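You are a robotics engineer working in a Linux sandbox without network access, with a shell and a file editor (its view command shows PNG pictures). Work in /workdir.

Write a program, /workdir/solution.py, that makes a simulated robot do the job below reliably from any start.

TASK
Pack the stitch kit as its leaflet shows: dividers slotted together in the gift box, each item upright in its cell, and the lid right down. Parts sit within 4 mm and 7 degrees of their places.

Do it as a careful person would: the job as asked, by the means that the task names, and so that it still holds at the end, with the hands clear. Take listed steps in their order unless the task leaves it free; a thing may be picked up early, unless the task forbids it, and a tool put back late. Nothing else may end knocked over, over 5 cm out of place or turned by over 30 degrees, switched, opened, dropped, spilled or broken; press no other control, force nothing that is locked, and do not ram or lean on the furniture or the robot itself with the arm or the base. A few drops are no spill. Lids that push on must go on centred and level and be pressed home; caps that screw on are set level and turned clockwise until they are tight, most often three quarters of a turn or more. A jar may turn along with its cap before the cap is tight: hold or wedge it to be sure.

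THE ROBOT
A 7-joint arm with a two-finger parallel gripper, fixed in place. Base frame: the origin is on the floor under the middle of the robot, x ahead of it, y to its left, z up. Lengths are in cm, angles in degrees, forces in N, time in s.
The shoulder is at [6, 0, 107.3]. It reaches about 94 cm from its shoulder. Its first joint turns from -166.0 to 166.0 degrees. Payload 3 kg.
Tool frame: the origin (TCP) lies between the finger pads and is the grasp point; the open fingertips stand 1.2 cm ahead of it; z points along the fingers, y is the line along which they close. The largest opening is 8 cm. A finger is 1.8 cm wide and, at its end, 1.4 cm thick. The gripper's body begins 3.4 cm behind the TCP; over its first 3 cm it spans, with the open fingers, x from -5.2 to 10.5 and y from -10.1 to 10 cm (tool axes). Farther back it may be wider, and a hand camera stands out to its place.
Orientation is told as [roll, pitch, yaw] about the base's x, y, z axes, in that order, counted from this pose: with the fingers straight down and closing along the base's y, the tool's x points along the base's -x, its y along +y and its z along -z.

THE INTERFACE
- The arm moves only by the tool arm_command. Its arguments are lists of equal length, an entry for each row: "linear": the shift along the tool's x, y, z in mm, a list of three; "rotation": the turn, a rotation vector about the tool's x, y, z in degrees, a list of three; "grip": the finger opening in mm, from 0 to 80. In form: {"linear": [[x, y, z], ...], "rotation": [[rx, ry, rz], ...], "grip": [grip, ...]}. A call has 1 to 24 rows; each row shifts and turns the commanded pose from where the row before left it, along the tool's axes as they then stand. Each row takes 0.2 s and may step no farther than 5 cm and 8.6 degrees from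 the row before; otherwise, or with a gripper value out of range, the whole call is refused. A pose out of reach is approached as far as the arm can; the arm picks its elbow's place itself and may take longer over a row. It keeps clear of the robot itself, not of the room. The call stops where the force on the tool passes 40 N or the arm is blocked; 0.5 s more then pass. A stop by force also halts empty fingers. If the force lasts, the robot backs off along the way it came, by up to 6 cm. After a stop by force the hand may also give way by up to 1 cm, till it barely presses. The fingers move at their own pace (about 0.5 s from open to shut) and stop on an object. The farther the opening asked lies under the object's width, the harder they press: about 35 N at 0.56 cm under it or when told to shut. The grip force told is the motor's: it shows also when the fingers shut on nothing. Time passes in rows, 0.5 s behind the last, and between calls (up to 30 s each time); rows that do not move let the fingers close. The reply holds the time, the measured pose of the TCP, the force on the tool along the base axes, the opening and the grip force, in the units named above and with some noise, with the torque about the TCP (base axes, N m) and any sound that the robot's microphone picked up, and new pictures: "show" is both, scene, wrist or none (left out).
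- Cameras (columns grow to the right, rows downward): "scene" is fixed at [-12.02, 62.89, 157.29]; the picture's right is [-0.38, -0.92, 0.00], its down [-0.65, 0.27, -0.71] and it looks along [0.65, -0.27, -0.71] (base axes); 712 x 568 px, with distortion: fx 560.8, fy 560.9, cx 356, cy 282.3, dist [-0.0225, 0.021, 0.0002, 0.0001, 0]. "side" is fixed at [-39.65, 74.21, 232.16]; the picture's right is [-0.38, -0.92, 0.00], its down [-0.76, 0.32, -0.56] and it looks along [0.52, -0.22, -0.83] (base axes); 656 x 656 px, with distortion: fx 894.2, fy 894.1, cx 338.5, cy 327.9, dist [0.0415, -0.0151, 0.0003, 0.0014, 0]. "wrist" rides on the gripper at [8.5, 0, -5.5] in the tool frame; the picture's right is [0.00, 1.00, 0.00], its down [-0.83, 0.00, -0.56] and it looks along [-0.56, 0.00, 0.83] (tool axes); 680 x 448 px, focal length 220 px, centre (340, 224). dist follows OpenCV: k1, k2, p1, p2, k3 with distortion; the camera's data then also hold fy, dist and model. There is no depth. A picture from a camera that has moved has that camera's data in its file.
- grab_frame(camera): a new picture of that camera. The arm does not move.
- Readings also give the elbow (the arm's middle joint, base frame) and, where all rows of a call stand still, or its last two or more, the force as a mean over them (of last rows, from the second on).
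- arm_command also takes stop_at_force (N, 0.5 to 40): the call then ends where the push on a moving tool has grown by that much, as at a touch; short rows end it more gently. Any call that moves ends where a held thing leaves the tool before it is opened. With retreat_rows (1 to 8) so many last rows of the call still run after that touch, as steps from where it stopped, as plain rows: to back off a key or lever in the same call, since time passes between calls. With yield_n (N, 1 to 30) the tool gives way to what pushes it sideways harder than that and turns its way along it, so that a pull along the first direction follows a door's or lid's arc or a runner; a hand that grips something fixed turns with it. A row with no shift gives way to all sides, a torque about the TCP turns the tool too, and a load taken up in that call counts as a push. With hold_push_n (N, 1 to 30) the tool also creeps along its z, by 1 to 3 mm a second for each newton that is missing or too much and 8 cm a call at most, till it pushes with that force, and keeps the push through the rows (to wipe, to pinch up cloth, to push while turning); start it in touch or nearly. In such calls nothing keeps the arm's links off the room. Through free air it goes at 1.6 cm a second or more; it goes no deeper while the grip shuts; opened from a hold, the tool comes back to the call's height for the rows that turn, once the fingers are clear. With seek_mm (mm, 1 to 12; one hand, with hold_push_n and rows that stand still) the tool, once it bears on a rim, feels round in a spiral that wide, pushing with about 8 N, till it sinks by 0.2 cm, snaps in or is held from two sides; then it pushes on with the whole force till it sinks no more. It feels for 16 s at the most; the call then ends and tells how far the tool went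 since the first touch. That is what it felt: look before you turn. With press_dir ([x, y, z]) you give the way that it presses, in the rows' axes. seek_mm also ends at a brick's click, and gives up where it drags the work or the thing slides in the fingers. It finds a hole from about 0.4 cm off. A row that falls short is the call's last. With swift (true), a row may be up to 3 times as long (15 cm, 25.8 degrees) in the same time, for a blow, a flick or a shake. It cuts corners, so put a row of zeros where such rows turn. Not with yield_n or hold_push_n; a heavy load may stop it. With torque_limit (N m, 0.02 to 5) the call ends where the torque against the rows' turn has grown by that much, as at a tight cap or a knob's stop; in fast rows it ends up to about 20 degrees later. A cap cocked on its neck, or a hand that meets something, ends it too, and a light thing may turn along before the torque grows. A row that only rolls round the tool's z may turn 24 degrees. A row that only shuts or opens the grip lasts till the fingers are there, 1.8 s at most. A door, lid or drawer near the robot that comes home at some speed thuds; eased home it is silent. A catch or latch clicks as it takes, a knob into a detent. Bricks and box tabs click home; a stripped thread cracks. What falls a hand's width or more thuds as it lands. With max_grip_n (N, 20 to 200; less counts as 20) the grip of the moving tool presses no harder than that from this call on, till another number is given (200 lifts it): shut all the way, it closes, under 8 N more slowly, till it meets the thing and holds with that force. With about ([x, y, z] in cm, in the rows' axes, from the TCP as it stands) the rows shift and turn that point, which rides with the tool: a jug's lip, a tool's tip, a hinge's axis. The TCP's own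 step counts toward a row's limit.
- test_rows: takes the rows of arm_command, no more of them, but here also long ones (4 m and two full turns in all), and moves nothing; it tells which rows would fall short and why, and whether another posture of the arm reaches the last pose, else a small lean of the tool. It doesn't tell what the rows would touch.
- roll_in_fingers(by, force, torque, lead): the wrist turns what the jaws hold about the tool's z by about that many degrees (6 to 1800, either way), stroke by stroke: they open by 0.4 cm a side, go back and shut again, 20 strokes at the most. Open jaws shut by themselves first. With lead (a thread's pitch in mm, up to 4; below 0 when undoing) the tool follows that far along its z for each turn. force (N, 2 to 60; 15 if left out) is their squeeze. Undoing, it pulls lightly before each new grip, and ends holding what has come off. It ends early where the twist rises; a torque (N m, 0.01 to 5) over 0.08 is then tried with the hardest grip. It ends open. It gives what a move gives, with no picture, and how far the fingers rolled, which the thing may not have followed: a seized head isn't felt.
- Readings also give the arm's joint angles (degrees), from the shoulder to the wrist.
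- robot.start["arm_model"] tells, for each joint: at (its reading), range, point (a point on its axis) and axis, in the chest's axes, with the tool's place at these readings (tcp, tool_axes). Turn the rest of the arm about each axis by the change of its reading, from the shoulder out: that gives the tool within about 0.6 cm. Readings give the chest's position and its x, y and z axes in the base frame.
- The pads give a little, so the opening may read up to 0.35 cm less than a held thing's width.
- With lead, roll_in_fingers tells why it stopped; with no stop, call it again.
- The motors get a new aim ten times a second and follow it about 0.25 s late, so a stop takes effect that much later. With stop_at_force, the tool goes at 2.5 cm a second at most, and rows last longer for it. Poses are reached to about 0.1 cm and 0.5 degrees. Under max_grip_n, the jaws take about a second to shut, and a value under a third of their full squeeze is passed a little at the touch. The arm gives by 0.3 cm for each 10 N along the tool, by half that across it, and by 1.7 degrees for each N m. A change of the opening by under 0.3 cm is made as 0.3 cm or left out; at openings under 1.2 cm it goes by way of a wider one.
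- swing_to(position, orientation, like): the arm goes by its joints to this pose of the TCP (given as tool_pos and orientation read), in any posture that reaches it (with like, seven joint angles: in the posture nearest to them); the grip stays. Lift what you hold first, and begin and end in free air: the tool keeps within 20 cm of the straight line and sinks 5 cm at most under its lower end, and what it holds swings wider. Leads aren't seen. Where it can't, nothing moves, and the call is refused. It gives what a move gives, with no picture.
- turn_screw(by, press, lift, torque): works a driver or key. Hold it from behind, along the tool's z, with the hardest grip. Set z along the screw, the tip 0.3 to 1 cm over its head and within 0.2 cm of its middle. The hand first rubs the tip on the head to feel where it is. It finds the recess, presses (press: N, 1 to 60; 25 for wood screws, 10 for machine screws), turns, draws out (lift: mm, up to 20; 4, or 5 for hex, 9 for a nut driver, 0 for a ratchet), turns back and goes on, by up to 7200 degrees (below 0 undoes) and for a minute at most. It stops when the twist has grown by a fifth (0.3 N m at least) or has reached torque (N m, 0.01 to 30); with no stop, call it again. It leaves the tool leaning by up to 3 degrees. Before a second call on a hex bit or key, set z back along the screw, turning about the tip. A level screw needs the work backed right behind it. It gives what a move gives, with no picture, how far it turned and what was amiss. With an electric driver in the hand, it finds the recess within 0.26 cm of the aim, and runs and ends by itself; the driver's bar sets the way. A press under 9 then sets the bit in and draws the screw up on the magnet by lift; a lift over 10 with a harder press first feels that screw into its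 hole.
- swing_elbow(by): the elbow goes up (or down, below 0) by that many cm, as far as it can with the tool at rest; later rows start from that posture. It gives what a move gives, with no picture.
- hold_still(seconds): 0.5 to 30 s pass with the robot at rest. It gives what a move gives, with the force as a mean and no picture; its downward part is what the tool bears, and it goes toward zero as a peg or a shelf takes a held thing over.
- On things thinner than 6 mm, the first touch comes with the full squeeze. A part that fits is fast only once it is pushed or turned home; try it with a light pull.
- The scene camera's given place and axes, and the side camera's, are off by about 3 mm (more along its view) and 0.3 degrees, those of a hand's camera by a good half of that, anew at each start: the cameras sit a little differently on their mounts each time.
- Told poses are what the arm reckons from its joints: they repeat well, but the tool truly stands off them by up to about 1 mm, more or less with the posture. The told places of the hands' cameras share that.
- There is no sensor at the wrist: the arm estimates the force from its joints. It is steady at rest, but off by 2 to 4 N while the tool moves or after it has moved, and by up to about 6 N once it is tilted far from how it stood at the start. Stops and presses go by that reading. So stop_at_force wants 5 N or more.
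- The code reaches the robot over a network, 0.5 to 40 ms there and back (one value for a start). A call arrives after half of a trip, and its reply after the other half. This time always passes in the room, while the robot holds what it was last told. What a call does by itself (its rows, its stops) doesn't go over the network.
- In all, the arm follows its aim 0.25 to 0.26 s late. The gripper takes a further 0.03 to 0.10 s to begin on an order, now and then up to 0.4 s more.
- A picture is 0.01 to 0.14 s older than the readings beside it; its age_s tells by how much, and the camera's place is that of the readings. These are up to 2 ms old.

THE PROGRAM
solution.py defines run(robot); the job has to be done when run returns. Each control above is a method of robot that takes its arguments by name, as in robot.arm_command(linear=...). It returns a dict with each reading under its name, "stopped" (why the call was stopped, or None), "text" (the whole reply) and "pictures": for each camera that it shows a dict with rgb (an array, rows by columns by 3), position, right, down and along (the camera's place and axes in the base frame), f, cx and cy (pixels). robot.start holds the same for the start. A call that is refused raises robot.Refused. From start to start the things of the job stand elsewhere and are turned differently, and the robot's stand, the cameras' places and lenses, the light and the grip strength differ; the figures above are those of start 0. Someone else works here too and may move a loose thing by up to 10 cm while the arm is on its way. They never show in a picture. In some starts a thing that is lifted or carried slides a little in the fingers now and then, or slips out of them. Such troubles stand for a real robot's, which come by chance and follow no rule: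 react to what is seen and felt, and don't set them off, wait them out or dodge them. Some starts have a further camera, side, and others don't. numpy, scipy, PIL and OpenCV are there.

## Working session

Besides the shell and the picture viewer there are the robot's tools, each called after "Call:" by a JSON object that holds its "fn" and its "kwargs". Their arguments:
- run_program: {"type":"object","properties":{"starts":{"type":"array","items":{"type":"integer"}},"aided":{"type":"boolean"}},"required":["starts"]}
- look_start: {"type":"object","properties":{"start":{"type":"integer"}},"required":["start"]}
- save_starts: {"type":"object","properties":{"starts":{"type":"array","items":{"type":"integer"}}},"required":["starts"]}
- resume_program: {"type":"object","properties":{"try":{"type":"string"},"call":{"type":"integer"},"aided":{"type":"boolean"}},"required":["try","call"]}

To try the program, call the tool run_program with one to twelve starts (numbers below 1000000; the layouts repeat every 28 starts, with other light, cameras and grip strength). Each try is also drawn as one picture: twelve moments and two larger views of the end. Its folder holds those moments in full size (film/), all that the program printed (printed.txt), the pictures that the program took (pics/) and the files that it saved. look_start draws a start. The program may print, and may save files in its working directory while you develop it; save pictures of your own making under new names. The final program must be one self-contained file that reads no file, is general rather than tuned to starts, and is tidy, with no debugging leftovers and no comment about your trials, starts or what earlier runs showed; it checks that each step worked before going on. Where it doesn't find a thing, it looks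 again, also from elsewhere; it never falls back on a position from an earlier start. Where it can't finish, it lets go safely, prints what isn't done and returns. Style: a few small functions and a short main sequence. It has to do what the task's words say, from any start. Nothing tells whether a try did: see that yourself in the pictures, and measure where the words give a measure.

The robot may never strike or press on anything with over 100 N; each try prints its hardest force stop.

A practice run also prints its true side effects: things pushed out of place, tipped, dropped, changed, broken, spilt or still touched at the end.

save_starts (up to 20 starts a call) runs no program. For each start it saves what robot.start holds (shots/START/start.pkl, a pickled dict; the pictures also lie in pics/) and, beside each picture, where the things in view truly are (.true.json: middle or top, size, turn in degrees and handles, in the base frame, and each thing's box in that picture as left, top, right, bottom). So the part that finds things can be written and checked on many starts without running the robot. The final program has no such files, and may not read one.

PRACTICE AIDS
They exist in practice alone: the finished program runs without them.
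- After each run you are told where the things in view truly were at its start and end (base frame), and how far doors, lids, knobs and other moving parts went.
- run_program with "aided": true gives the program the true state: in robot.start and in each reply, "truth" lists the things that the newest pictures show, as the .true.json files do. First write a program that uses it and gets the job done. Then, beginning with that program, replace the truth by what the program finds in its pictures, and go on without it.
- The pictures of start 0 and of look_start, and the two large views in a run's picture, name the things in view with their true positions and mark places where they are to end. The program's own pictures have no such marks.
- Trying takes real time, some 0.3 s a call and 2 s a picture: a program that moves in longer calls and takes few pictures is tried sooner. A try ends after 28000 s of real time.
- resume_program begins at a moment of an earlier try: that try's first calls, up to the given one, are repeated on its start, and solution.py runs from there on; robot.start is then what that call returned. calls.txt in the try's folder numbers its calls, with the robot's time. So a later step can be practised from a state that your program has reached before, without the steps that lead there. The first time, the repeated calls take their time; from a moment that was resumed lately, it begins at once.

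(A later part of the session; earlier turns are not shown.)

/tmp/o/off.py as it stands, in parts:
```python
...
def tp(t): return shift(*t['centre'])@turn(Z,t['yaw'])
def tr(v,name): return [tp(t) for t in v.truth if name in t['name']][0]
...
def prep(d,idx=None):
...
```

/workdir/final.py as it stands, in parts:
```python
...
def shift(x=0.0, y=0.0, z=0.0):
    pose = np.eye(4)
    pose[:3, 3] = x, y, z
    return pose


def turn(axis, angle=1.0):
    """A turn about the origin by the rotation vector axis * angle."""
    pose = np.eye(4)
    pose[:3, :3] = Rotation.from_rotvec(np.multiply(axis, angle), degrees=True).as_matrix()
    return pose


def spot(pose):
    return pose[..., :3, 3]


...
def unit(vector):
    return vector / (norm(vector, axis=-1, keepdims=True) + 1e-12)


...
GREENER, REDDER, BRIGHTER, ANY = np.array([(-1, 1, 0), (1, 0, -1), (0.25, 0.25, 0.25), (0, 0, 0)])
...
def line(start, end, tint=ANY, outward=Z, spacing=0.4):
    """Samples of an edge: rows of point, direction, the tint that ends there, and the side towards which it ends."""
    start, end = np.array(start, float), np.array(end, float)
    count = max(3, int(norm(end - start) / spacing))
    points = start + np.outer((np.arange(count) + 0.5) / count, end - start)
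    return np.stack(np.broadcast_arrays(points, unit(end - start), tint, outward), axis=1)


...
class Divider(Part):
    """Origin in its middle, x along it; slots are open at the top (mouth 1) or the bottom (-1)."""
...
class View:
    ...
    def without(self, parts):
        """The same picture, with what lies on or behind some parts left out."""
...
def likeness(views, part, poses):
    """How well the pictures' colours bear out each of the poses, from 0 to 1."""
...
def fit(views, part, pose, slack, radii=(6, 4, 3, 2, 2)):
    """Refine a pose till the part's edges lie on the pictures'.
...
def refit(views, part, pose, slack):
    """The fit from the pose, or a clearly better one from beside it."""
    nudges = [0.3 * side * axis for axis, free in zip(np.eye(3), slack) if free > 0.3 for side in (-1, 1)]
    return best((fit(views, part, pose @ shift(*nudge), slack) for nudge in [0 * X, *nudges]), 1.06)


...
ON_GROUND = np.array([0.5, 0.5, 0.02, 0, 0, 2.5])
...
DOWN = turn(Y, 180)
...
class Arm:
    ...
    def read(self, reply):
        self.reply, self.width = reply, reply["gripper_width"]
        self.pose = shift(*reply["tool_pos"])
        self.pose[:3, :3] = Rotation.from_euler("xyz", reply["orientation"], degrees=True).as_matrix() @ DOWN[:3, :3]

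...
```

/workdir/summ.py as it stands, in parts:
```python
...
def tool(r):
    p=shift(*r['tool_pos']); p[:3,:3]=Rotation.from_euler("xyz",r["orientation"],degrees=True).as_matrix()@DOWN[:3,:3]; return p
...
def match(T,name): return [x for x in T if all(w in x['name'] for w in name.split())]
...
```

```bash
cd /workdir && cat off.py summ.py sh.py tb.py t14.py t15.py; ls runs; ls runs/012_start4
```

```text
"""dev: offline views of a run"""
import geo,importlib,sys,cv2,numpy as np
import solution as S
from solution import *
from mont import mont
def runviews(d):
    L=geo.runlog(d); P=geo.runpics(d); out={}; k=0; mount=CAMERA_MOUNT
    r0=L[0][2]
    pose0=shift(*r0['tool_pos'])@DOWN; bias=spot(pose0-told_camera(P[0])@inv(CAMERA_MOUNT))
    cal=False
    for i,(n,a,r) in enumerate(L):
        if 'wrist' not in r['pictures']: continue
        p=P[k]; k+=1
        assert np.allclose(p['position'],r['pictures']['wrist']['position'],atol=.02),(i,k)
        p.update({x:r['pictures']['wrist'][x] for x in ('position','right','down','along')})
        out[i]=(p,r)
    bq=0
    for i,(p,r) in list(out.items())[:6]:
        if r['gripper_width']>7.9:
            q,s=fit([View(p,CAMERA_MOUNT)],Pads(r['gripper_width']),np.eye(4),(0.3,0.3,0.3,0.1,0.1,0.15),(12,9,6,4,3,2,2))
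            if q>bq: bq=q; mount=inv(s)@CAMERA_MOUNT
    V={}
    for i,(p,r) in out.items():
        pose=shift(*bias)@told_camera(p)@inv(CAMERA_MOUNT); v=View(p,pose@mount)
        for hull in [PALM_HULL]+[(h+r['gripper_width']/2*Y)*(1,sd,1) for h in FINGER_HULLS for sd in (-1,1)]: v.free[v.covered(apply(pose,hull),4)]=0
        v.tool=pose; v.truth=r.get('truth'); v.width=r['gripper_width']; V[i]=v
    return V
def tp(t): return shift(*t['centre'])@turn(Z,t['yaw'])
def tr(v,name): return [tp(t) for t in v.truth if name in t['name']][0]
def draw(v,things,k=2,crop=None,flip=True):
    im=cv2.resize(v.rgb[...,::-1].astype(np.uint8),None,fx=k,fy=k,interpolation=cv2.INTER_CUBIC); A=[]
    for part,pose in things:
        P=v.project(apply(pose,part.edges(local(pose,v.eye))[:,0])); A.append(P)
        for p in np.clip(P,-99,2000): cv2.circle(im,tuple(np.round((p+.5)*k-.5).astype(int)),1,(255,0,255),-1)
    if crop:
        P=np.concatenate(A); a=np.maximum(P.min(0)-crop,0)*k; b=(P.max(0)+crop)*k; im=im[int(a[1]):int(b[1]),int(a[0]):int(b[0])]
    return np.ascontiguousarray(im[::-1,::-1] if flip else im)
np.set_printoptions(precision=2,suppress=True,linewidth=160)
def pv(T): return np.r_[T[:3,3],rotation_vector(T)]
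def prep(d,idx=None):
    idx=idx or (slice(1,4) if d[:3]=='006' else slice(2,7) if d<'011' else slice(2,8))
    V=runviews(d); T=geo.runlog(d)[0][2]['truth']; views=[V[k] for k in list(V)[idx]]
    b=Bench(); tb=tp(T[0])@shift(z=2.3); b.box.pose=tb
    ring=apply(b.box.pose,corners(span(-25,25,2),span(-14,10,2),[-4.6])); ring=ring[b.box.distance(ring)>3]
    g=grey_gains(np.concatenate([v.colours_at(ring) for v in views]))
    for v in V.values(): v.balance(g)
    b.mat.pose=tb@shift(0,-1.6,-4.6)
    return V,T,views,b
def crop(v,part,pose,col,k=4,m=28):
    c=v.project(spot(pose)).round().astype(int)
    if not(0<c[0]<680 and 0<c[1]<448): return np.zeros((2*m*k,4*m*k,3),np.uint8)
    im=draw(v,[(part,pose)],k,flip=False); mp=cv2.resize(cv2.cvtColor(np.uint8(255*v.colour(col)*(v.free>0)),cv2.COLOR_GRAY2BGR),None,fx=k,fy=k)
    f=lambda a:cv2.getRectSubPix(a,(2*m*k,2*m*k),tuple((c*k).astype(float)))[::-1,::-1]
    return np.hstack([f(im),f(mp)])
S.note=lambda *a:None
import geo,sys,re,numpy as np,glob,os
from solution import *
np.set_printoptions(precision=2,suppress=True,linewidth=160)
def tool(r):
    p=shift(*r['tool_pos']); p[:3,:3]=Rotation.from_euler("xyz",r["orientation"],degrees=True).as_matrix()@DOWN[:3,:3]; return p
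def nums(s): return [float(x) for x in re.findall(r'-?\d+\.\d*',s)]
def match(T,name): return [x for x in T if all(w in x['name'] for w in name.split())]
for d in sorted(sum([[os.path.basename(x) for x in glob.glob(f'runs/{a}*')] for a in sys.argv[1:]],[])):
    L=geo.runlog(d); N=open(f'runs/{d}/notes.txt').read().split('\n'); print('==',d,len(L),'calls',open(f'runs/{d}/printed.txt').read().strip()[-300:])
    T0=L[0][2].get('truth'); out=[]
    for n in N:
        m=re.match(r'\[(\d+)\] +(.*)',n)
        if not m: continue
        i,t=int(m[1]),m[2]; v=nums(t); show=False
        if t.startswith('found'):
            name=re.match(r'found ([a-z ]+) ',t)[1]; show=v[0]<.42 or v[-1]>4
            if T0 and i<12 and len(v)>3 and match(T0,name):
                tb=shift(*T0[0]['centre'])@turn(Z,T0[0]['yaw'])@shift(z=2.3)
                x=min(match(T0,name),key=lambda x:norm(local(tb,np.array(x['centre']))-v[1:4])); e=norm(local(tb,np.array(x['centre']))-v[1:4])
                if e>.6 or abs(x['tilt']-v[-1])>5 or show: show=True; t+=f" ERR {e:.1f} truetilt {x['tilt']}"
        elif t.startswith('follow'): show=v[0]<.3 or norm(v[1:4])>.4
        elif t.startswith('then'): show=v[0]<.3 or norm(v[1:4])>.4
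        elif t.startswith('inspect'): show=v[0]<.35 or norm(v[1:4])>.22
        elif t.startswith('take'): show=abs(v[0])>.2 or abs(v[5])>17; t=t[:t.index(']')+1]
        elif t.startswith('held'): show='SLID' in t
        elif t.startswith('slot'): show=v[0]>.35
        elif t.startswith('drop'): show=abs(v[0])>.2 or v[3]>2.9 or norm(v[4:6])>2
        elif t.startswith('plan'): show=not v or v[0]>5
        elif t.startswith('calibrated'): show=v[0]<.9
        elif t.startswith(('box','closed','mat')): show=False
        elif t.startswith('STOP'): show=not any(q.startswith(f'[{i}] slot') for q in N); t=t[:5]+t[13:62]+t[t.index(' F='):]
        else: show=True
        if show: out.append((i,re.sub(r' +',' ',t).replace('-0. ','0 ').replace(' 0. ',' 0 ')))
    last={}; heldat={}
    for i,(n,k,r) in enumerate(L):
        for x in (r.get('truth') or []) if 'tool_pos' in r else []:
            c=np.array(x['centre']); nm=x['name']
            if 'short' in nm: continue
            l=local(tool(r),c); held=i>12 and r['finger_force']>5 and r['gripper_width']<7 and norm(l)<3.5 and abs(l[1])<.5 and 'box' not in nm
            if held:
                tk=[nums(q) for q in N if ' take ' in q and int(q[1:q.index(']')])<=i][-1]
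                g=shift(*tk[1:4])@turn(tk[4:7])@DOWN; e=l-spot(inv(g))
                if norm(e)>.35 and r['gripper_width']>.1: out.append((i,f"  truth: in hand {nm} off {e} tilt {x['tilt']}"))
                heldat[nm]=i
            elif nm in last and heldat.get(nm,-1)<last[nm][1] and norm(c-last[nm][0])>.25 and ('box' in nm or not(last.get('teal gift box') and norm((c-last['teal gift box'][0])[:2])<10.5)): out.append((i,f"  truth: {nm} moved {c-last[nm][0]} tilt {x['tilt']} yaw {x['yaw']}"))
            last[nm]=(c,i)
    for i,t in sorted(out,key=lambda o:o[0]): print(f' [{i}] {t}')
"""sh.py RUN call... : wrist pictures (flipped) at these calls"""
from off import *
import sys,glob,os
d=os.path.basename(glob.glob(f'runs/{sys.argv[1]}*')[0]); L=geo.runlog(d); P=geo.runpics(d)
idx=[i for i,(n,a,r) in enumerate(L) if 'wrist' in r['pictures']]
ims=[]
for c in sys.argv[2:]:
    i=min(idx,key=lambda i:abs(i-int(c))); im=np.ascontiguousarray(P[idx.index(i)]['rgb'][::-1,::-1,::-1].astype(np.uint8)); cv2.putText(im,str(i),(5,25),0,.8,(0,255,255),2); ims.append(im)
mont(ims,2,'v/a.png')
import geo,sys,numpy as np,glob,os
d=os.path.basename(glob.glob(f'runs/{sys.argv[1]}*')[0]); L=geo.runlog(d); last={}
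a,b=(int(sys.argv[3]),int(sys.argv[4])) if len(sys.argv)>3 else (0,999)
for i,(n,k,r) in enumerate(L):
    for j,x in enumerate(r.get('truth') or []):
        if sys.argv[2] in x['name'] and a<=i<=b:
            s=(x['centre'],x['yaw'],x['tilt'])
            if s not in last.get('all',[]): print(i,x['name'],*s,'tool',r.get('tool_pos'),r.get('gripper_width'),r.get('ft_force')); last.setdefault('all',[]).append(s)
"""alignment of first short and long divider"""
from off import *
import re,glob,os
def nums(s): return [float(x) for x in re.findall(r'-?\d+\.\d*',s)]
ims=[]
for d in sorted(sum([[os.path.basename(x) for x in glob.glob(f'runs/{a}*')] for a in sys.argv[1:]],[])):
    V,T,views,b=prep(d); N=open(f'runs/{d}/notes.txt').read().split('\n'); L=geo.runlog(d)
    tks=[q for q in N if 'take short' in q]; tk=nums(tks[0]); c0=int(tks[0][1:tks[0].index(']')]); g=shift(*tk[1:4])@turn(tk[4:7])@DOWN
    c=[k for k in V if k>c0][1]; v=V[c]; lo,sh=b.dividers[:2]
    s,bp=refit([v],b.box,tr(v,'box')@shift(z=2.3),ON_GROUND); b.box.pose=bp; sh.pose=v.tool@inv(g)
    s1,lp=fit([v.without([b.box,sh])],lo,bp@lo.seat,(.2,.2,.02,0,0,1))
    s2,sp=fit([v],sh,sh.pose,(.3,.05,.05,0,.5,.5),(9,6,4,3,2,2))
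    slot=[q for q in N if ' slot ' in q][1]; 
    print(d,c,f"{s1:.2f} long",pv(inv(bp@lo.seat)@lp)[[0,1,5]],f"{s2:.2f} inhand",pv(inv(sh.pose)@sp)[[0,1,2,4,5]],'short in long',local(lp,spot(sp))[:2]+[2.15,0],'box',local(bp,spot(sp))[:2]+[2.15,0],'then',(np.array(L[c+2][2]['tool_pos'])-L[c][2]['tool_pos'])@bp[:3,:2],slot[5:15])
    if d in('012_start4','012_start1'): ims.append(draw(v,[(lo,lp),(sh,sp)],2)[100:800,200:1200])
if ims: mont(ims,1,'v/a.png')
"""v-errors for shorts: truth vs believed"""
from off import *
import re,glob,os
def nums(s): return [float(x) for x in re.findall(r'-?\d+\.\d*',s)]
A=[]
for d in sorted(sum([[os.path.basename(x) for x in glob.glob(f'runs/{a}*')] for a in sys.argv[1:]],[])):
    V,T,views,b=prep(d); N=open(f'runs/{d}/notes.txt').read().split('\n'); L=geo.runlog(d); R=[]
    for q in [q for q in N if 'take short' in q][:4]:
        tk=nums(q); c0=int(q[1:q.index(']')]); g=shift(*tk[1:4])@turn(tk[4:7])@DOWN
        ca,c=[k for k in V if k>c0][:2]; v=V[c]; lo,sh=b.dividers[:2]
        tb=tr(v,'box')@shift(z=2.3); s,bp=refit([v],b.box,tb,ON_GROUND); sh.pose=v.tool@inv(g)
        s,bp2=refit([v],b.box,tb,(.3,.3,.3,0,0,2))
        ts=min((np.array(x['centre']) for x in v.truth if 'short' in x['name']),key=lambda p:norm(p-spot(sh.pose)))
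        s2,sp=fit([v],sh,sh.pose,(.3,.05,.05,0,.5,.5),(9,6,4,3,2,2))
        ax=tb[:3,:3]
        R.append([*((spot(bp)-spot(tb))@ax)[1:], *((spot(bp2)-spot(tb))@ax)[1:], *((spot(sh.pose)-ts)@ax)[1:], ((spot(sp)-ts)@ax)[1], local(tb,ts)[1]])
    R=np.array(R); A.append(R.mean(0)); print(d,'box err v,z',R[:,:2].mean(0),'free z',R[:,2:4].mean(0),'short believed err v,z',R[:,4:6].mean(0),'fit err',R[:,6].mean().round(2),'true v in box',R[:,7])
print(np.mean(A,0),np.std(A,0))
003_start26
004_start0
005_start0
006_start1
006_start18
006_start26
006_start27
006_start5
006_start8
007_start20
008_start1
008_start16
008_start19
008_start5
009_start2
009_start3
010_start4
010_start5
010_start7
010_start8
011_start2
011_start3
011_start4
011_start5
012_start0
012_start1
012_start12
012_start4
012_start6
012_start8
013_start4
calls.txt
film
film.png
log.pkl
notes.txt
pics
printed.txt
solution.py
```

View /workdir/start0/pics/000_scene.png

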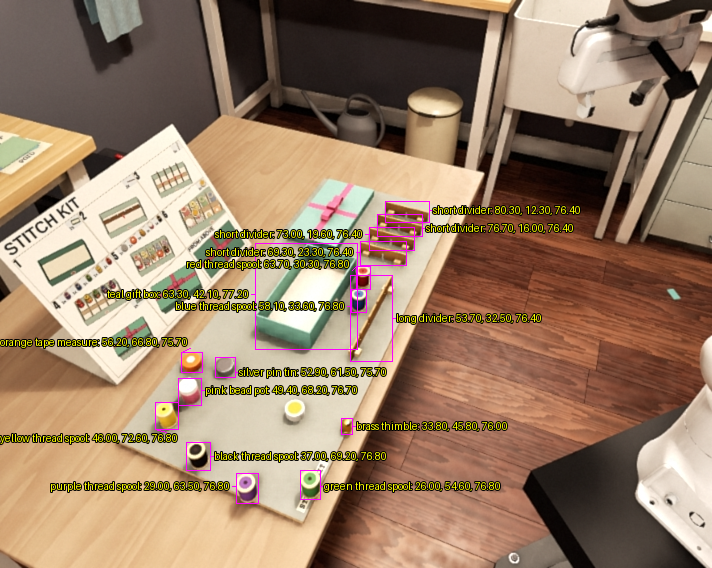

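```bash
cd /workdir && export OMP_NUM_THREADS=1 OPENBLAS_NUM_THREADS=1; for r in 012_start1 012_start6 012_start0 012_start12; do echo == $r; awk '/lid plan/{f=1} f' runs/$r/notes.txt | cut -c1-170 | head -24; done; cat x1.py; cat runs/013_start4/printed.txt | head -40
```

```text
== 012_start1
[201] lid plan 0 0
[202] follow lid 0.74 [ 0.08  0.01 -0.05  0.   -0.    0.02]
[202] lid plan 0 0
[204] take lid -0.09 [ 0.    0.    1.45  0.   -0.    0.  ] [ 72.78  28.25  78.32 166.31 -68.85  -0.  ]
[205] closed 2.16
[208] held lid 0.42 0.50 [-0.14  0.08  0.18  0.85 -0.8   0.34] SLID
[208] follow gift box 0.59 [-0.01 -0.02 -0.01 -0.   -0.   -0.04]
[208]    then 0.59 [-0.01 -0.02 -0.01 -0.   -0.   -0.04]
[211] STOP stopped in row 8: the force on the tool changed by as much as was asked; the commanded pose now lies on the row's line, as far along as the tool got F=[-0.8, 0
[211] lid 0.47 [ 0.03 -0.   -0.17 -0.45 -0.6   0.1 ]
[212] STOP stopped in row 4: the force on the tool changed by as much as was asked; the commanded pose now lies on the row's line, as far along as the tool got F=[-1.8, -
[215] lid on 0.82 [ 0.11 -0.06 -0.05 -0.32 -0.01 -0.49]
== 012_start6
[216] lid plan 0 -12
[217] follow lid 0.80 [-0.02  0.09 -0.05  0.   -0.    0.07]
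[217] lid plan 0 -12
[219] take lid 0.27 [ 0.    0.    1.45  0.   -0.    0.  ] [  79.87   35.38   78.28 -155.97   64.5    -6.78]
[220] closed 2.32
[223] held lid 0.14 0.38 [ 0.51  0.14 -0.59  3.25 -5.55 -0.39] SLID
[223] follow gift box 0.61 [-0.03 -0.03 -0.02 -0.    0.   -0.01]
[223]    then 0.61 [-0.03 -0.03 -0.02 -0.    0.   -0.01]
[226] STOP stopped in row 5: the force on the tool changed by as much as was asked; the commanded pose now lies on the row's line, as far along as the tool got F=[-0.4, 0
[226] lid 1.42 [ 0.15 -0.07 -1.11 -0.03 -0.55 -0.06]
[228] held lid 0.16 0.30 [-0.23  0.17  0.38  0.92 -3.07  2.68] SLID
[228] follow gift box 0.76 [ 0.06 -0.11 -0.01 -0.   -0.    0.44]
[228]    then 0.76 [ 0.06 -0.11 -0.01 -0.   -0.    0.44]
[231] STOP stopped in row 4: the force on the tool changed by as much as was asked; the commanded pose now lies on the row's line, as far along as the tool got F=[-0.9, 1
[231] lid 2.04 [ 0.27 -0.09 -1.72 -0.32  0.29 -0.07]
[233] held lid 0.18 0.66 [-0.03 -0.23 -0.11 -0.89 -0.73 -2.34] SLID
[233] follow gift box 0.78 [-0.01  0.01 -0.01 -0.    0.    0.04]
[233]    then 0.78 [-0.01  0.01 -0.01 -0.    0.    0.04]
[236] STOP stopped in row 9: the force on the tool changed by as much as was asked; the commanded pose now lies on the row's line, as far along as the tool got F=[-0.2, -
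[236] lid 0.31 [-0.03  0.24 -0.03 -0.19 -0.18 -0.32]
[237] STOP stopped in row 5: the force on the tool changed by as much as was asked; the commanded pose now lies on the row's line, as far along as the tool got F=[-1.6, 0
[240] lid on 0.65 [ 0.    0.38  0.   -0.25 -0.05  0.35]
== 012_start0
[201] lid plan 0 -28
[202] follow lid 0.81 [ 0.15 -0.05 -0.08  0.   -0.   -0.12]
[202] lid plan 0 -28
[204] STOP stopped in row 11: the force on the tool changed by as much as was asked; the commanded pose now lies on the row's line, as far along as the tool got F=[1.3, 0
[204] take lid 0.95 [ 0.    0.    1.45  0.   -0.    0.  ] [  86.91   28.31   78.27 -141.66   59.1   -14.74]
[206] lid plan 0 -28
[207] follow lid 0.84 [ 0.04 -0.28 -0.01 -0.   -0.   -0.11]
[207] lid plan -8 -24
[210] STOP stopped in row 12: the force on the tool changed by as much as was asked; the commanded pose now lies on the row's line, as far along as the tool got F=[3.7, -
[210] take lid 0.87 [  0.     0.     1.45  12.56  -0.   179.56] [ 87.08  28.54  78.26  64.44 147.83  27.27]
[212] lid plan -8 -24
[213] follow lid 0.81 [-0.16 -0.04 -0.    0.   -0.    0.13]
[213] lid plan -8 -28
[215] STOP stopped in row 13: the force on the tool changed by as much as was asked; the commanded pose now lies on the row's line, as far along as the tool got F=[0.0, -
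[215] take lid 0.98 [  0.     0.     1.45  12.56  -0.   179.56] [ 87.22  28.45  78.26  63.69 145.56  32.28]
[217] lid plan -8 -28
[218] follow lid 0.80 [-0.11 -0.43 -0.01  0.   -0.   -0.12]
[218] lid plan -8 -28
[220] STOP stopped in row 11: the force on the tool changed by as much as was asked; the commanded pose now lies on the row's line, as far along as the tool got F=[2.5, -
[220] take lid 1.07 [  0.     0.     1.45  12.56  -0.   179.56] [ 87.6   28.67  78.24  63.84 145.47  32.25]
[222] lid plan -8 -28
[223] follow lid 0.81 [-0.02 -0.18 -0.02  0.   -0.   -0.08]
[223] lid plan -8 -28
[225] STOP stopped in row 13: the force on the tool changed by as much as was asked; the commanded pose now lies on the row's line, as far along as the tool got F=[0.1, -
== 012_start12

def run(robot):
    for i in range(16):
        r=robot.arm_command(linear=[[-0.014,-0.045,2.0]],rotation=[[0,0,0]],grip=[0],show='wrist' if i%3==0 else 'none',stop_at_force=8)
        t=[x for x in r.get('truth') or [] if 'long' in x['name'] or 'box' in x['name']]
        print(i,r['tool_pos'],r['ft_force'],[(x['centre'],x['yaw'],x['tilt']) for x in t],bool(r['stopped']))
        if r['stopped']: break
0 [63.73, 31.28, 81.36] [-1.4, -0.7, 2.6] [([63.4, 28.0, 77.2], -45.0, 0), ([63.4, 27.9, 76.8], -46.0, 0)] False
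1 [63.76, 31.3, 81.25] [-1.5, -0.8, 5.2] [([63.4, 28.0, 77.2], -45.0, 0), ([63.4, 27.9, 76.8], -46.0, 0)] False
2 [63.76, 31.29, 81.12] [-1.5, -1.0, 5.4] [([63.4, 28.0, 77.2], -45.0, 0), ([63.4, 27.9, 76.8], -46.0, 0)] False
3 [63.81, 31.33, 80.87] [-1.3, -1.3, 4.9] [([63.4, 28.0, 77.2], -45.0, 0), ([63.4, 27.9, 76.8], -46.0, 0)] False
4 [63.8, 31.33, 80.7] [0.9, -0.1, 4.0] [([63.4, 28.0, 77.2], -45.0, 0), ([63.4, 27.9, 76.8], -46.0, 0)] False
5 [63.72, 31.25, 80.23] [-2.0, -1.6, 1.7] [([63.3, 27.9, 77.2], -45.0, 0), ([63.3, 27.8, 76.8], -45.0, 0)] False
6 [63.75, 31.27, 80.16] [-1.8, -1.3, 3.0] [([63.3, 27.9, 77.2], -45.0, 0), ([63.3, 27.8, 76.8], -45.0, 0)] False
7 [63.78, 31.26, 80.0] [-1.2, -0.8, 3.0] [([63.3, 27.9, 77.2], -45.0, 0), ([63.3, 27.8, 76.8], -45.0, 0)] False
8 [63.77, 31.27, 79.75] [-0.3, -0.6, 1.0] [([63.3, 27.9, 77.2], -45.0, 0), ([63.3, 27.9, 76.8], -45.0, 2)] False
9 [63.78, 31.26, 79.5] [-0.5, -0.1, 1.1] [([63.3, 27.9, 77.2], -45.0, 0), ([63.4, 27.9, 76.8], -45.0, 5)] False
10 [63.77, 31.27, 79.31] [-0.5, -0.8, 1.1] [([63.3, 27.9, 77.2], -45.0, 0), ([63.5, 28.0, 76.8], -45.0, 9)] False
11 [63.75, 31.25, 79.12] [-0.5, -1.0, 1.1] [([63.3, 27.9, 77.2], -45.0, 0), ([63.5, 28.0, 76.8], -45.0, 9)] False
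12 [63.77, 31.25, 78.98] [-0.5, -0.8, 2.2] [([63.3, 27.9, 77.2], -45.0, 0), ([63.5, 28.0, 76.8], -45.0, 8)] False
13 [63.82, 31.26, 78.76] [0.2, -0.9, 2.3] [([63.3, 27.9, 77.2], -45.0, 0), ([63.4, 27.9, 76.8], -46.0, 2)] False
14 [63.82, 31.31, 78.59] [-0.1, -0.4, 3.5] [([63.3, 27.9, 77.2], -45.0, 0), ([63.4, 27.9, 76.8], -46.0, 0)] False
15 [63.79, 31.28, 78.33] [0.3, 0.1, 3.9] [([63.3, 27.9, 77.2], -45.0, 0), ([63.4, 27.9, 76.8], -46.0, 0)] False
```

```bash
cd /workdir && export OMP_NUM_THREADS=1 OPENBLAS_NUM_THREADS=1; python sh.py 012_start1 197 199 203 210; tail -12 runs/012_start1/calls.txt | cut -c1-150; cat geo.py | head -40
```

```text
205 468.4 s arm_command
206 469.5 s arm_command
207 475.1 s arm_command
208 476.0 s arm_command
209 478.3 s arm_command
210 479.4 s arm_command
211 481.5 s arm_command
212 482.8 s arm_command
213 484.1 s arm_command
214 485.2 s arm_command
215 489.4 s arm_command
216 490.4 s arm_command
import numpy as np, cv2, json, pickle
def unproj(c, px):
    px=np.atleast_2d(np.array(px,float))
    K=np.array([[c['f'],0,c['cx']],[0,c.get('fy',c['f']),c['cy']],[0,0,1]])
    n=cv2.undistortPoints(px[:,None],K,np.array(c.get('dist',np.zeros(5)),float))[:,0]
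    return n[:,:1]*np.array(c['right'])+n[:,1:]*np.array(c['down'])+np.array(c['along'])
def onz(c,px,z):
    d=unproj(c,px); p=np.array(c['position'])
    return p+d*((z-p[2])/d[:,2:])
def proj(c,P):
    P=np.atleast_2d(P)-np.array(c['position'])
    q=np.stack([P@np.array(c['right']),P@np.array(c['down']),P@np.array(c['along'])],-1)
    x,y=q[...,0]/q[...,2],q[...,1]/q[...,2]
    if 'dist' in c:
        k1,k2,p1,p2,k3=c['dist']; r=x*x+y*y; s=1+r*(k1+r*(k2+r*k3))
        x,y=x*s+2*p1*x*y+p2*(r+2*x*x), y*s+p1*(r+2*y*y)+2*p2*x*y
    return np.stack([c['f']*x+c['cx'],c.get('fy',c['f'])*y+c['cy']],-1)
def tri(cs,pxs):
    A=np.zeros((3,3));b=np.zeros(3)
    for c,p in zip(cs,pxs):
        d=unproj(c,p)[0]; d/=np.linalg.norm(d); M=np.eye(3)-np.outer(d,d); A+=M; b+=M@np.array(c['position'])
    return np.linalg.solve(A,b)
def start(s): return pickle.load(open(f'/workdir/shots/{s}/start.pkl','rb'))
def loadpic(f):
    c=json.load(open(f[:-4]+'.json')); c['rgb']=cv2.imread(f)[...,::-1].copy()
    for k in ('position','right','down','along'): c[k]=np.array(c[k])
    return c
import glob
def runpics(d,cam='wrist'):
    return [loadpic(f) for f in sorted(glob.glob(f'/workdir/runs/{d}/pics/*_{cam}.png'))]
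def runlog(d): return pickle.load(open(f'/workdir/runs/{d}/log.pkl','rb'))
```

View /workdir/v/a.png

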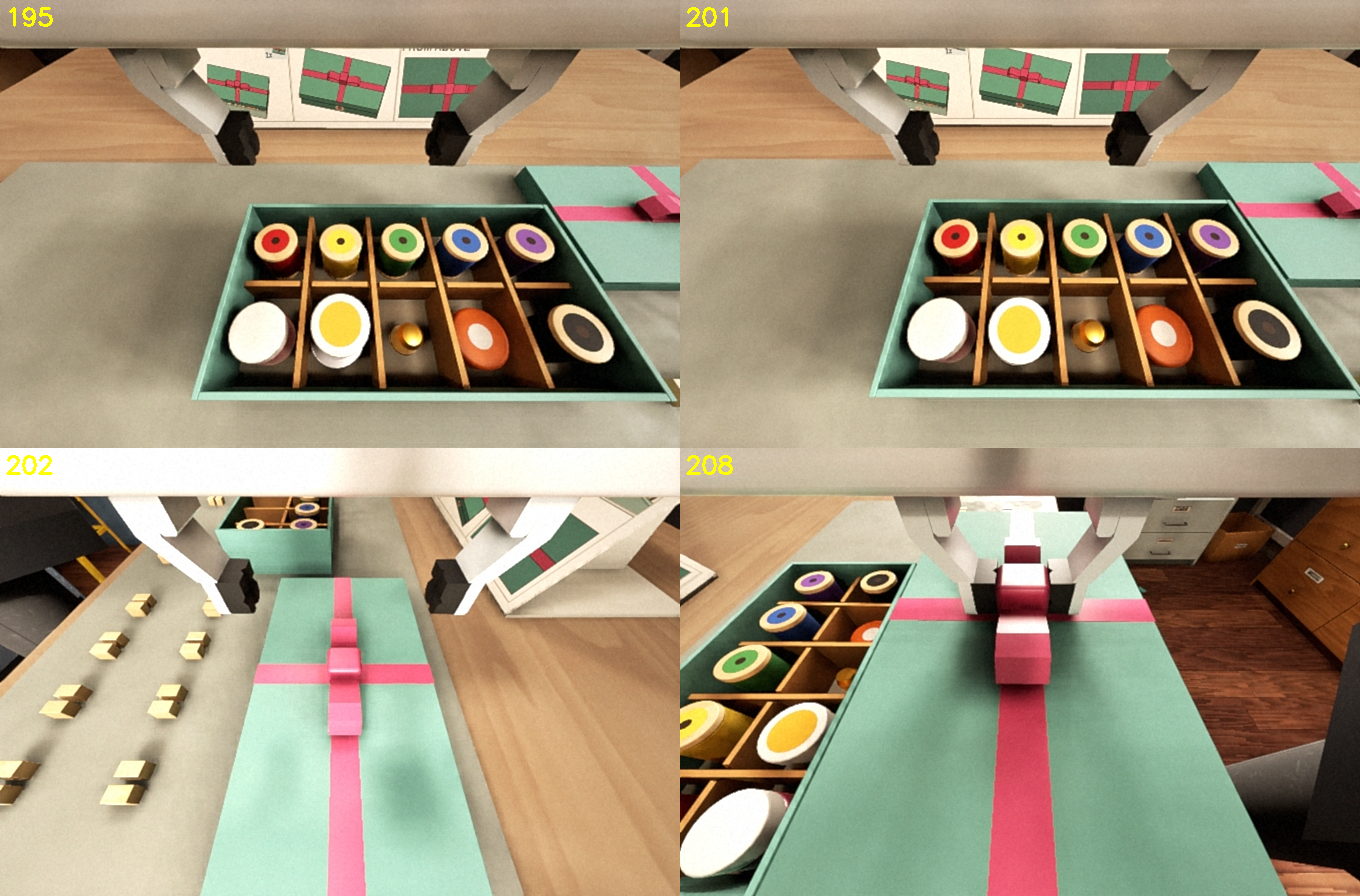

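```bash
cd /workdir && export OMP_NUM_THREADS=1 OPENBLAS_NUM_THREADS=1; cp -r src old/src_013; python - <<'E'
import re,glob,collections,numpy as np
D=collections.defaultdict(list)
for f in glob.glob('runs/012*/notes.txt')+glob.glob('runs/011*/notes.txt'):
    for l in open(f):
        m=re.match(r'\[\d+\] (follow|inspect|held) ([a-z ]+) (\d\.\d+)',l)
        if m: D[m[1],m[2]].append(float(m[3]))
for k in sorted(D): print(k,len(D[k]),np.percentile(D[k],[0,10,50,90]).round(2))
E
python t14.py 012 011; cat t9.py | head -40
```

```text
('follow', 'bead pot') 7 [0.6  0.68 0.76 0.8 ]
('follow', 'black spool') 7 [0.64 0.65 0.69 0.71]
('follow', 'blue spool') 12 [0.02 0.67 0.7  0.75]
('follow', 'gift box') 367 [0.   0.58 0.74 0.84]
('follow', 'green spool') 11 [0.69 0.69 0.7  0.74]
('follow', 'lid') 10 [0.59 0.69 0.8  0.82]
('follow', 'long divider') 10 [0.52 0.52 0.54 0.56]
('follow', 'pin tin') 8 [0.49 0.52 0.56 0.61]
('follow', 'purple spool') 11 [0.65 0.71 0.72 0.73]
('follow', 'red spool') 12 [0.2  0.2  0.71 0.74]
('follow', 'short divider') 41 [0.08 0.54 0.61 0.65]
('follow', 'tape measure') 8 [0.69 0.7  0.72 0.76]
('follow', 'thimble') 14 [0.17 0.37 0.77 0.81]
('follow', 'white tin') 7 [0.74 0.76 0.8  0.81]
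('follow', 'yellow spool') 11 [0.01 0.72 0.76 0.79]
('held', 'bead pot') 7 [0.45 0.47 0.53 0.56]
('held', 'black spool') 7 [0.53 0.54 0.62 0.66]
('held', 'blue spool') 10 [0.42 0.45 0.55 0.62]
('held', 'green spool') 11 [0.43 0.45 0.56 0.68]
('held', 'lid') 18 [0.11 0.15 0.32 0.6 ]
('held', 'pin tin') 8 [0.27 0.49 0.68 0.71]
('held', 'purple spool') 11 [0.44 0.47 0.59 0.63]
('held', 'red spool') 8 [0.48 0.48 0.59 0.65]
('held', 'tape measure') 8 [0.15 0.28 0.42 0.58]
('held', 'thimble') 10 [0.18 0.51 0.7  0.74]
('held', 'white tin') 7 [0.16 0.22 0.32 0.36]
('held', 'yellow spool') 10 [0.49 0.51 0.58 0.66]
('inspect', 'bead pot') 7 [0.7  0.72 0.74 0.76]
('inspect', 'black spool') 8 [0.44 0.47 0.76 0.82]
('inspect', 'blue spool') 10 [0.74 0.78 0.8  0.82]
('inspect', 'green spool') 10 [0.77 0.78 0.8  0.82]
('inspect', 'long divider') 10 [0.36 0.37 0.38 0.42]
('inspect', 'pin tin') 8 [0.66 0.67 0.7  0.74]
('inspect', 'purple spool') 10 [0.76 0.79 0.79 0.81]
('inspect', 'red spool') 10 [0.71 0.76 0.79 0.82]
('inspect', 'short divider') 40 [0.36 0.4  0.5  0.53]
('inspect', 'tape measure') 8 [0.77 0.78 0.82 0.83]
('inspect', 'thimble') 7 [0.6  0.64 0.66 0.73]
('inspect', 'white tin') 10 [0.77 0.78 0.84 0.86]
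('inspect', 'yellow spool') 10 [0.77 0.78 0.8  0.83]
011_start2 30 0.25 long [-0.03  0.05  0.  ] 0.52 inhand [0.08 0.02 0.03 0.22 0.03] short in long [ 0.04 -0.1 ] box [ 0.01 -0.05] then [-0.04 -0.03] slot 0.19 
011_start3 30 0.32 long [0.09 0.04 0.24] 0.53 inhand [ 0.   -0.    0.06  0.28 -0.1 ] short in long [-0.1  -0.08] box [-0.01 -0.05] then [-0.04 -0.04] slot 0.21 
011_start4 30 0.32 long [0.02 0.1  0.04] 0.52 inhand [ 0.05 -0.02  0.03  0.23 -0.  ] short in long [-0.02 -0.18] box [ 0.   -0.08] then [-0.02  0.08] slot 0.30 
011_start5 30 0.33 long [-0.04 -0.02 -0.39] 0.41 inhand [-0.05 -0.01  0.   -0.04  0.25] short in long [ 0.04 -0.01] box [ 0.   -0.02] then [ 0.06 -0.06] slot 0.18 
012_start0 30 0.27 long [-0.    0.03 -0.39] 0.51 inhand [-0.04  0.03  0.01 -0.03 -0.07] short in long [ 0.01 -0.13] box [ 0.01 -0.08] then [-0.13  0.01] slot 0.20 
012_start1 30 0.25 long [ 0.01 -0.06 -0.13] 0.40 inhand [ 0.05 -0.01  0.01  0.05 -0.19] short in long [0.08 0.01] box [ 0.09 -0.04] then [-0.04  0.01] slot 0.25 
012_start12 31 0.36 long [ 0.03  0.03 -0.03] 0.53 inhand [-0.05 -0.   -0.03 -0.16  0.01] short in long [ 0.02 -0.02] box [0.05 0.01] then [-0.06  0.11] slot 0.22 
012_start4 31 0.32 long [ 0.04 -0.03  0.06] 0.44 inhand [-0.05  0.02 -0.01 -0.09 -0.08] short in long [-0.1  -0.11] box [-0.06 -0.14] then [0.09 0.15] slot 0.43 
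012_start6 32 0.29 long [-0.03  0.   -0.04] 0.47 inhand [-0.04  0.02 -0.   -0.01  0.11] short in long [ 0.07 -0.04] box [ 0.04 -0.04] then [-0.03 -0.01] slot 0.34 
012_start8 30 0.31 long [-0.05  0.08 -0.11] 0.51 inhand [ 0.03  0.03  0.01  0.27 -0.17] short in long [ 0.16 -0.15] box [ 0.11 -0.06] then [-0.01  0.05] slot 0.32 
from off import *
import sys
S.note=lambda *a:None
d=sys.argv[1]; V,T,views,b=prep(d); b.spot_furniture(views); print(pv(inv(b.box.pose)@b.leaflet.pose)); ims=[]
for nm in sys.argv[2:]:
    p=[x for x in b.items if x.name.startswith(nm)][0]
    t=[x for x in T if all(w in x['name'] for w in p.name.split())]
    vs=b.apart(views,p)
    for poses,slack in b.rough_poses(vs,p):
        s,P=search(vs,p,poses,slack); print(nm,len(poses),round(s,2),P is not None and (local(b.box.pose,spot(P)),round(tilt_of(P))))
    if t:
        P=tp(t[0]); print('truth',local(b.box.pose,spot(P)),likeness(vs,p,P[None]),fit(vs,p,P,UPRIGHT)[0])
        ims+=[crop(v,p,P,p.colour,3) for v in vs[:4]]
mont(ims,4,'v/a.png')
```

View /workdir/v/a.png

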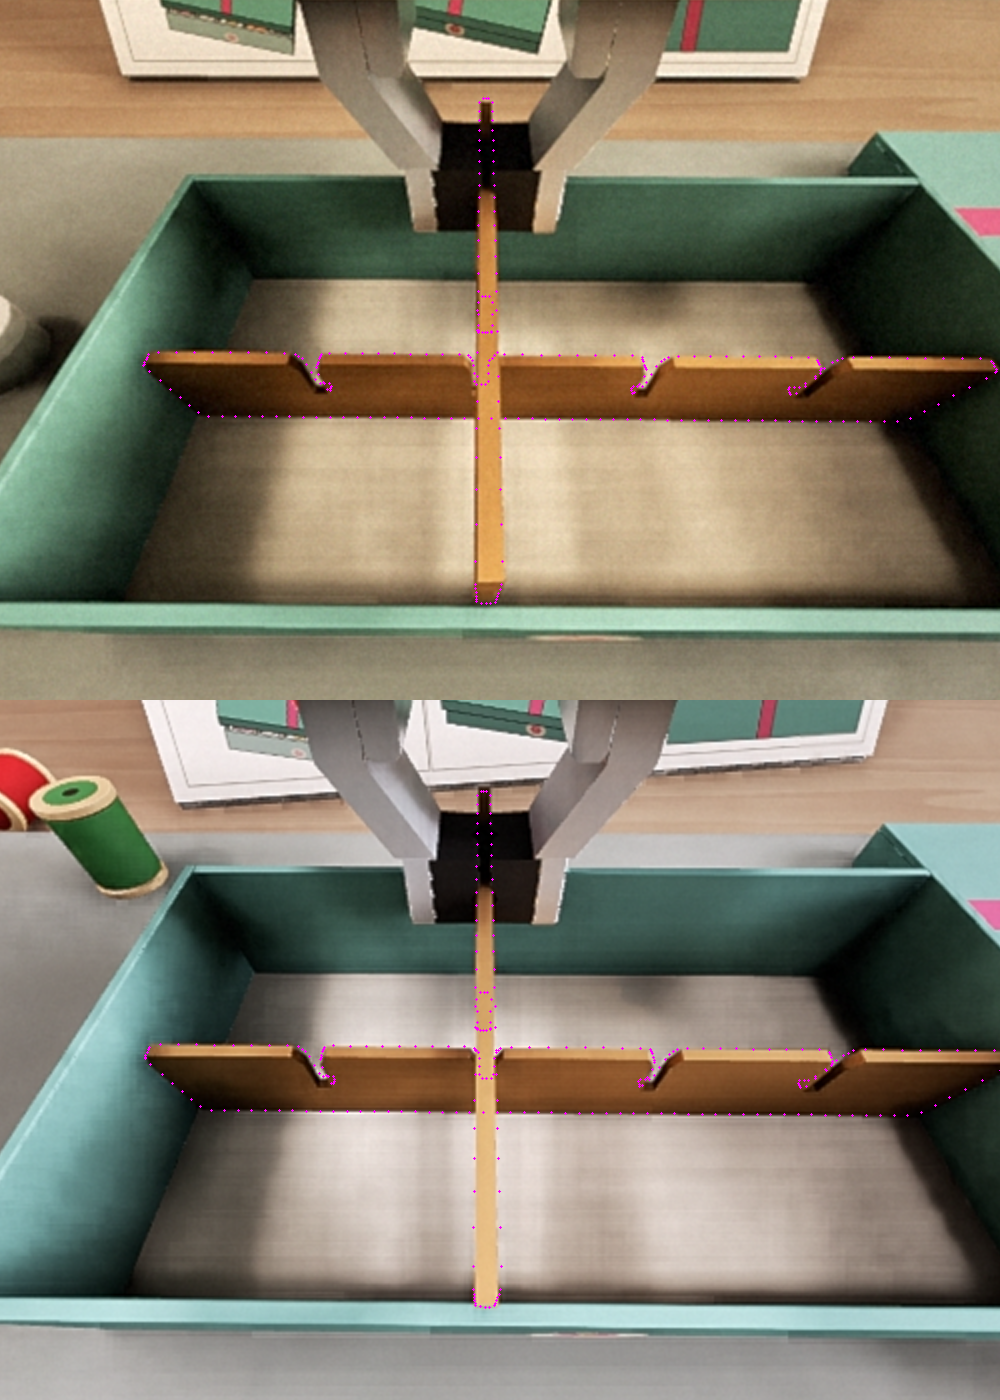

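```bash
cd /workdir && export OMP_NUM_THREADS=1 OPENBLAS_NUM_THREADS=1; cat > t16.py <<'E'
"""divider edge variants: scores of long in box, short in box, dividers on stands"""
from off import *
import re,glob,os,pickle
def nums(s): return [float(x) for x in re.findall(r'-?\d+\.\d*',s)]
def mk(tint,crease):
    def edges(self, eye):
        starts, ends = self.outline, np.roll(self.outline, -1, 0)
        normals = unit(np.cross(ends - starts, Y))
        facing = ((eye - starts) * normals).sum(1) > 0
        edges = []
        for i, (start, end) in enumerate(zip(starts, ends)):
            edges += [line(start + s * 0.15 * Y, end + s * 0.15 * Y, tint, normals[i] + s * Y)
                      for s in (-1, 1) if (s * eye[1] > 0.15) != facing[i]]
            if crease and facing[i] and start[2]==end[2]==1.5 and abs(eye[1])>1.5 and eye[2]>4:
                s=np.sign(eye[1]); edges.append(line(start + s * 0.15 * Y, end + s * 0.15 * Y, BRIGHTER, s*Y-Z))
            if facing[i] != facing[i - 1]:
                edges.append(line(start - 0.1 * Y, start + 0.1 * Y, tint, normals[i] + normals[i - 1]))
        return np.concatenate(edges)
    return edges
cases=[]
for d in sorted(sum([[os.path.basename(x) for x in glob.glob(f'runs/{a}*')] for a in ('011','012')],[])):
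    V,T,views,b=prep(d); N=open(f'runs/{d}/notes.txt').read().split('\n'); lo,sh=b.dividers[:2]
    tks=[q for q in N if 'take short' in q]; tk=nums(tks[0]); c0=int(tks[0][1:tks[0].index(']')]); g=shift(*tk[1:4])@turn(tk[4:7])@DOWN
    c=[k for k in V if k>c0][1]; v=V[c]
    s,bp=refit([v],b.box,tr(v,'box')@shift(z=2.3),ON_GROUND); b.box.pose=bp; sh.pose=v.tool@inv(g)
    cases.append(('long under short',v.without([b.box,sh]),lo,bp@lo.seat))
    cases.append(('short held',v,sh,sh.pose))
    for nm,p in (('long',lo),('short',sh)):
        q=[q for q in N if 'inspect '+nm in q][0]; v=V[int(q[1:q.index(']')])]
        s,bp=refit([v],b.box,tr(v,'box')@shift(z=2.3),ON_GROUND); b.box.pose=bp; lo.pose=bp@lo.seat
        cases.append((nm+' inspect',v.without([b.box]+[lo]*(nm=='short')),p,bp@p.seat))
        q=[q for q in N if 'follow '+nm in q][0]; v=V[int(q[1:q.index(']')])]
        t=min((t for t in v.truth if nm in t['name']),key=lambda t:norm(t['centre']-spot(v.tool)))
        P=max((tp(t)@turn(Z,a) for a in (0,90)),key=lambda P:likeness([v],p,P[None])[0])
        cases.append((nm+' stand',v,p,P))
for name,tint,cr in (('now',(1,0,-1),0),('sat',(.7,0,-1.05),0),('sat2',(.8,0,-1.4),0),('sat2+c',(.8,0,-1.4),1),('sat3+c',(1,-.3,-1.2),1)):
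    Divider.edges=mk(np.array(tint),cr); R={}
    for k,v,p,P in cases:
        s,Q=fit([v],p,P,(.2,.2,.02,0,0,1)); l=likeness([v],p,Q[None])[0]; R.setdefault(k,[]).append((s/l,l,*spot(inv(P)@Q)[:2]))
    print(name); [print('   ',k,np.mean(x,0),np.min(x,0)[:2],np.std(x,0)[2:]) for k,x in R.items()]
E
python t16.py
```

```text
now
    long under short [0.58 0.52 0.   0.02] [0.49 0.51] [0.04 0.05]
    short held [ 0.65  0.73 -0.    0.01] [0.59 0.66] [0.04 0.02]
    long inspect [0.76 0.48 0.   0.  ] [0.71 0.48] [0.04 0.05]
    long stand [ 0.87  0.64  0.05 -0.01] [0.84 0.62] [0.06 0.04]
    short inspect [ 0.88  0.54  0.02 -0.02] [0.79 0.53] [0.03 0.07]
    short stand [0.82 0.74 0.03 0.01] [0.76 0.72] [0.04 0.03]
sat
    long under short [ 0.7   0.52 -0.    0.  ] [0.66 0.51] [0.05 0.05]
    short held [0.61 0.73 0.01 0.01] [0.57 0.66] [0.07 0.02]
    long inspect [0.68 0.48 0.   0.01] [0.56 0.48] [0.05 0.05]
    long stand [ 0.67  0.64  0.04 -0.01] [0.6  0.62] [0.08 0.04]
    short inspect [ 0.84  0.54  0.01 -0.01] [0.72 0.53] [0.06 0.07]
    short stand [ 0.69  0.75  0.   -0.02] [0.54 0.72] [0.03 0.06]
sat2
    long under short [ 0.72  0.52 -0.01  0.  ] [0.68 0.51] [0.06 0.05]
    short held [0.61 0.73 0.01 0.  ] [0.56 0.66] [0.07 0.02]
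    long inspect [0.65 0.48 0.01 0.01] [0.55 0.48] [0.05 0.05]
    long stand [ 0.63  0.63  0.01 -0.  ] [0.57 0.59] [0.05 0.04]
    short inspect [ 0.82  0.54 -0.05 -0.01] [0.71 0.53] [0.05 0.07]
    short stand [ 0.71  0.75  0.   -0.03] [0.6  0.72] [0.04 0.06]
sat2+c
    long under short [ 0.77  0.52 -0.01  0.  ] [0.74 0.51] [0.05 0.05]
    short held [0.61 0.73 0.01 0.  ] [0.56 0.66] [0.07 0.02]
    long inspect [0.65 0.48 0.01 0.01] [0.55 0.48] [0.05 0.05]
    long stand [ 0.63  0.63  0.01 -0.  ] [0.57 0.59] [0.05 0.04]
    short inspect [ 0.85  0.54 -0.06 -0.  ] [0.79 0.53] [0.04 0.07]
    short stand [ 0.71  0.75  0.   -0.03] [0.6  0.72] [0.04 0.06]
sat3+c
    long under short [ 0.77  0.52 -0.01  0.  ] [0.75 0.51] [0.05 0.05]
    short held [0.61 0.73 0.01 0.01] [0.55 0.66] [0.07 0.02]
    long inspect [ 0.68  0.48 -0.    0.01] [0.58 0.48] [0.05 0.05]
    long stand [ 0.66  0.62  0.04 -0.01] [0.59 0.58] [0.08 0.04]
    short inspect [ 0.86  0.54 -0.04 -0.  ] [0.76 0.53] [0.06 0.07]
    short stand [ 0.7   0.75  0.   -0.03] [0.54 0.72] [0.04 0.07]
```

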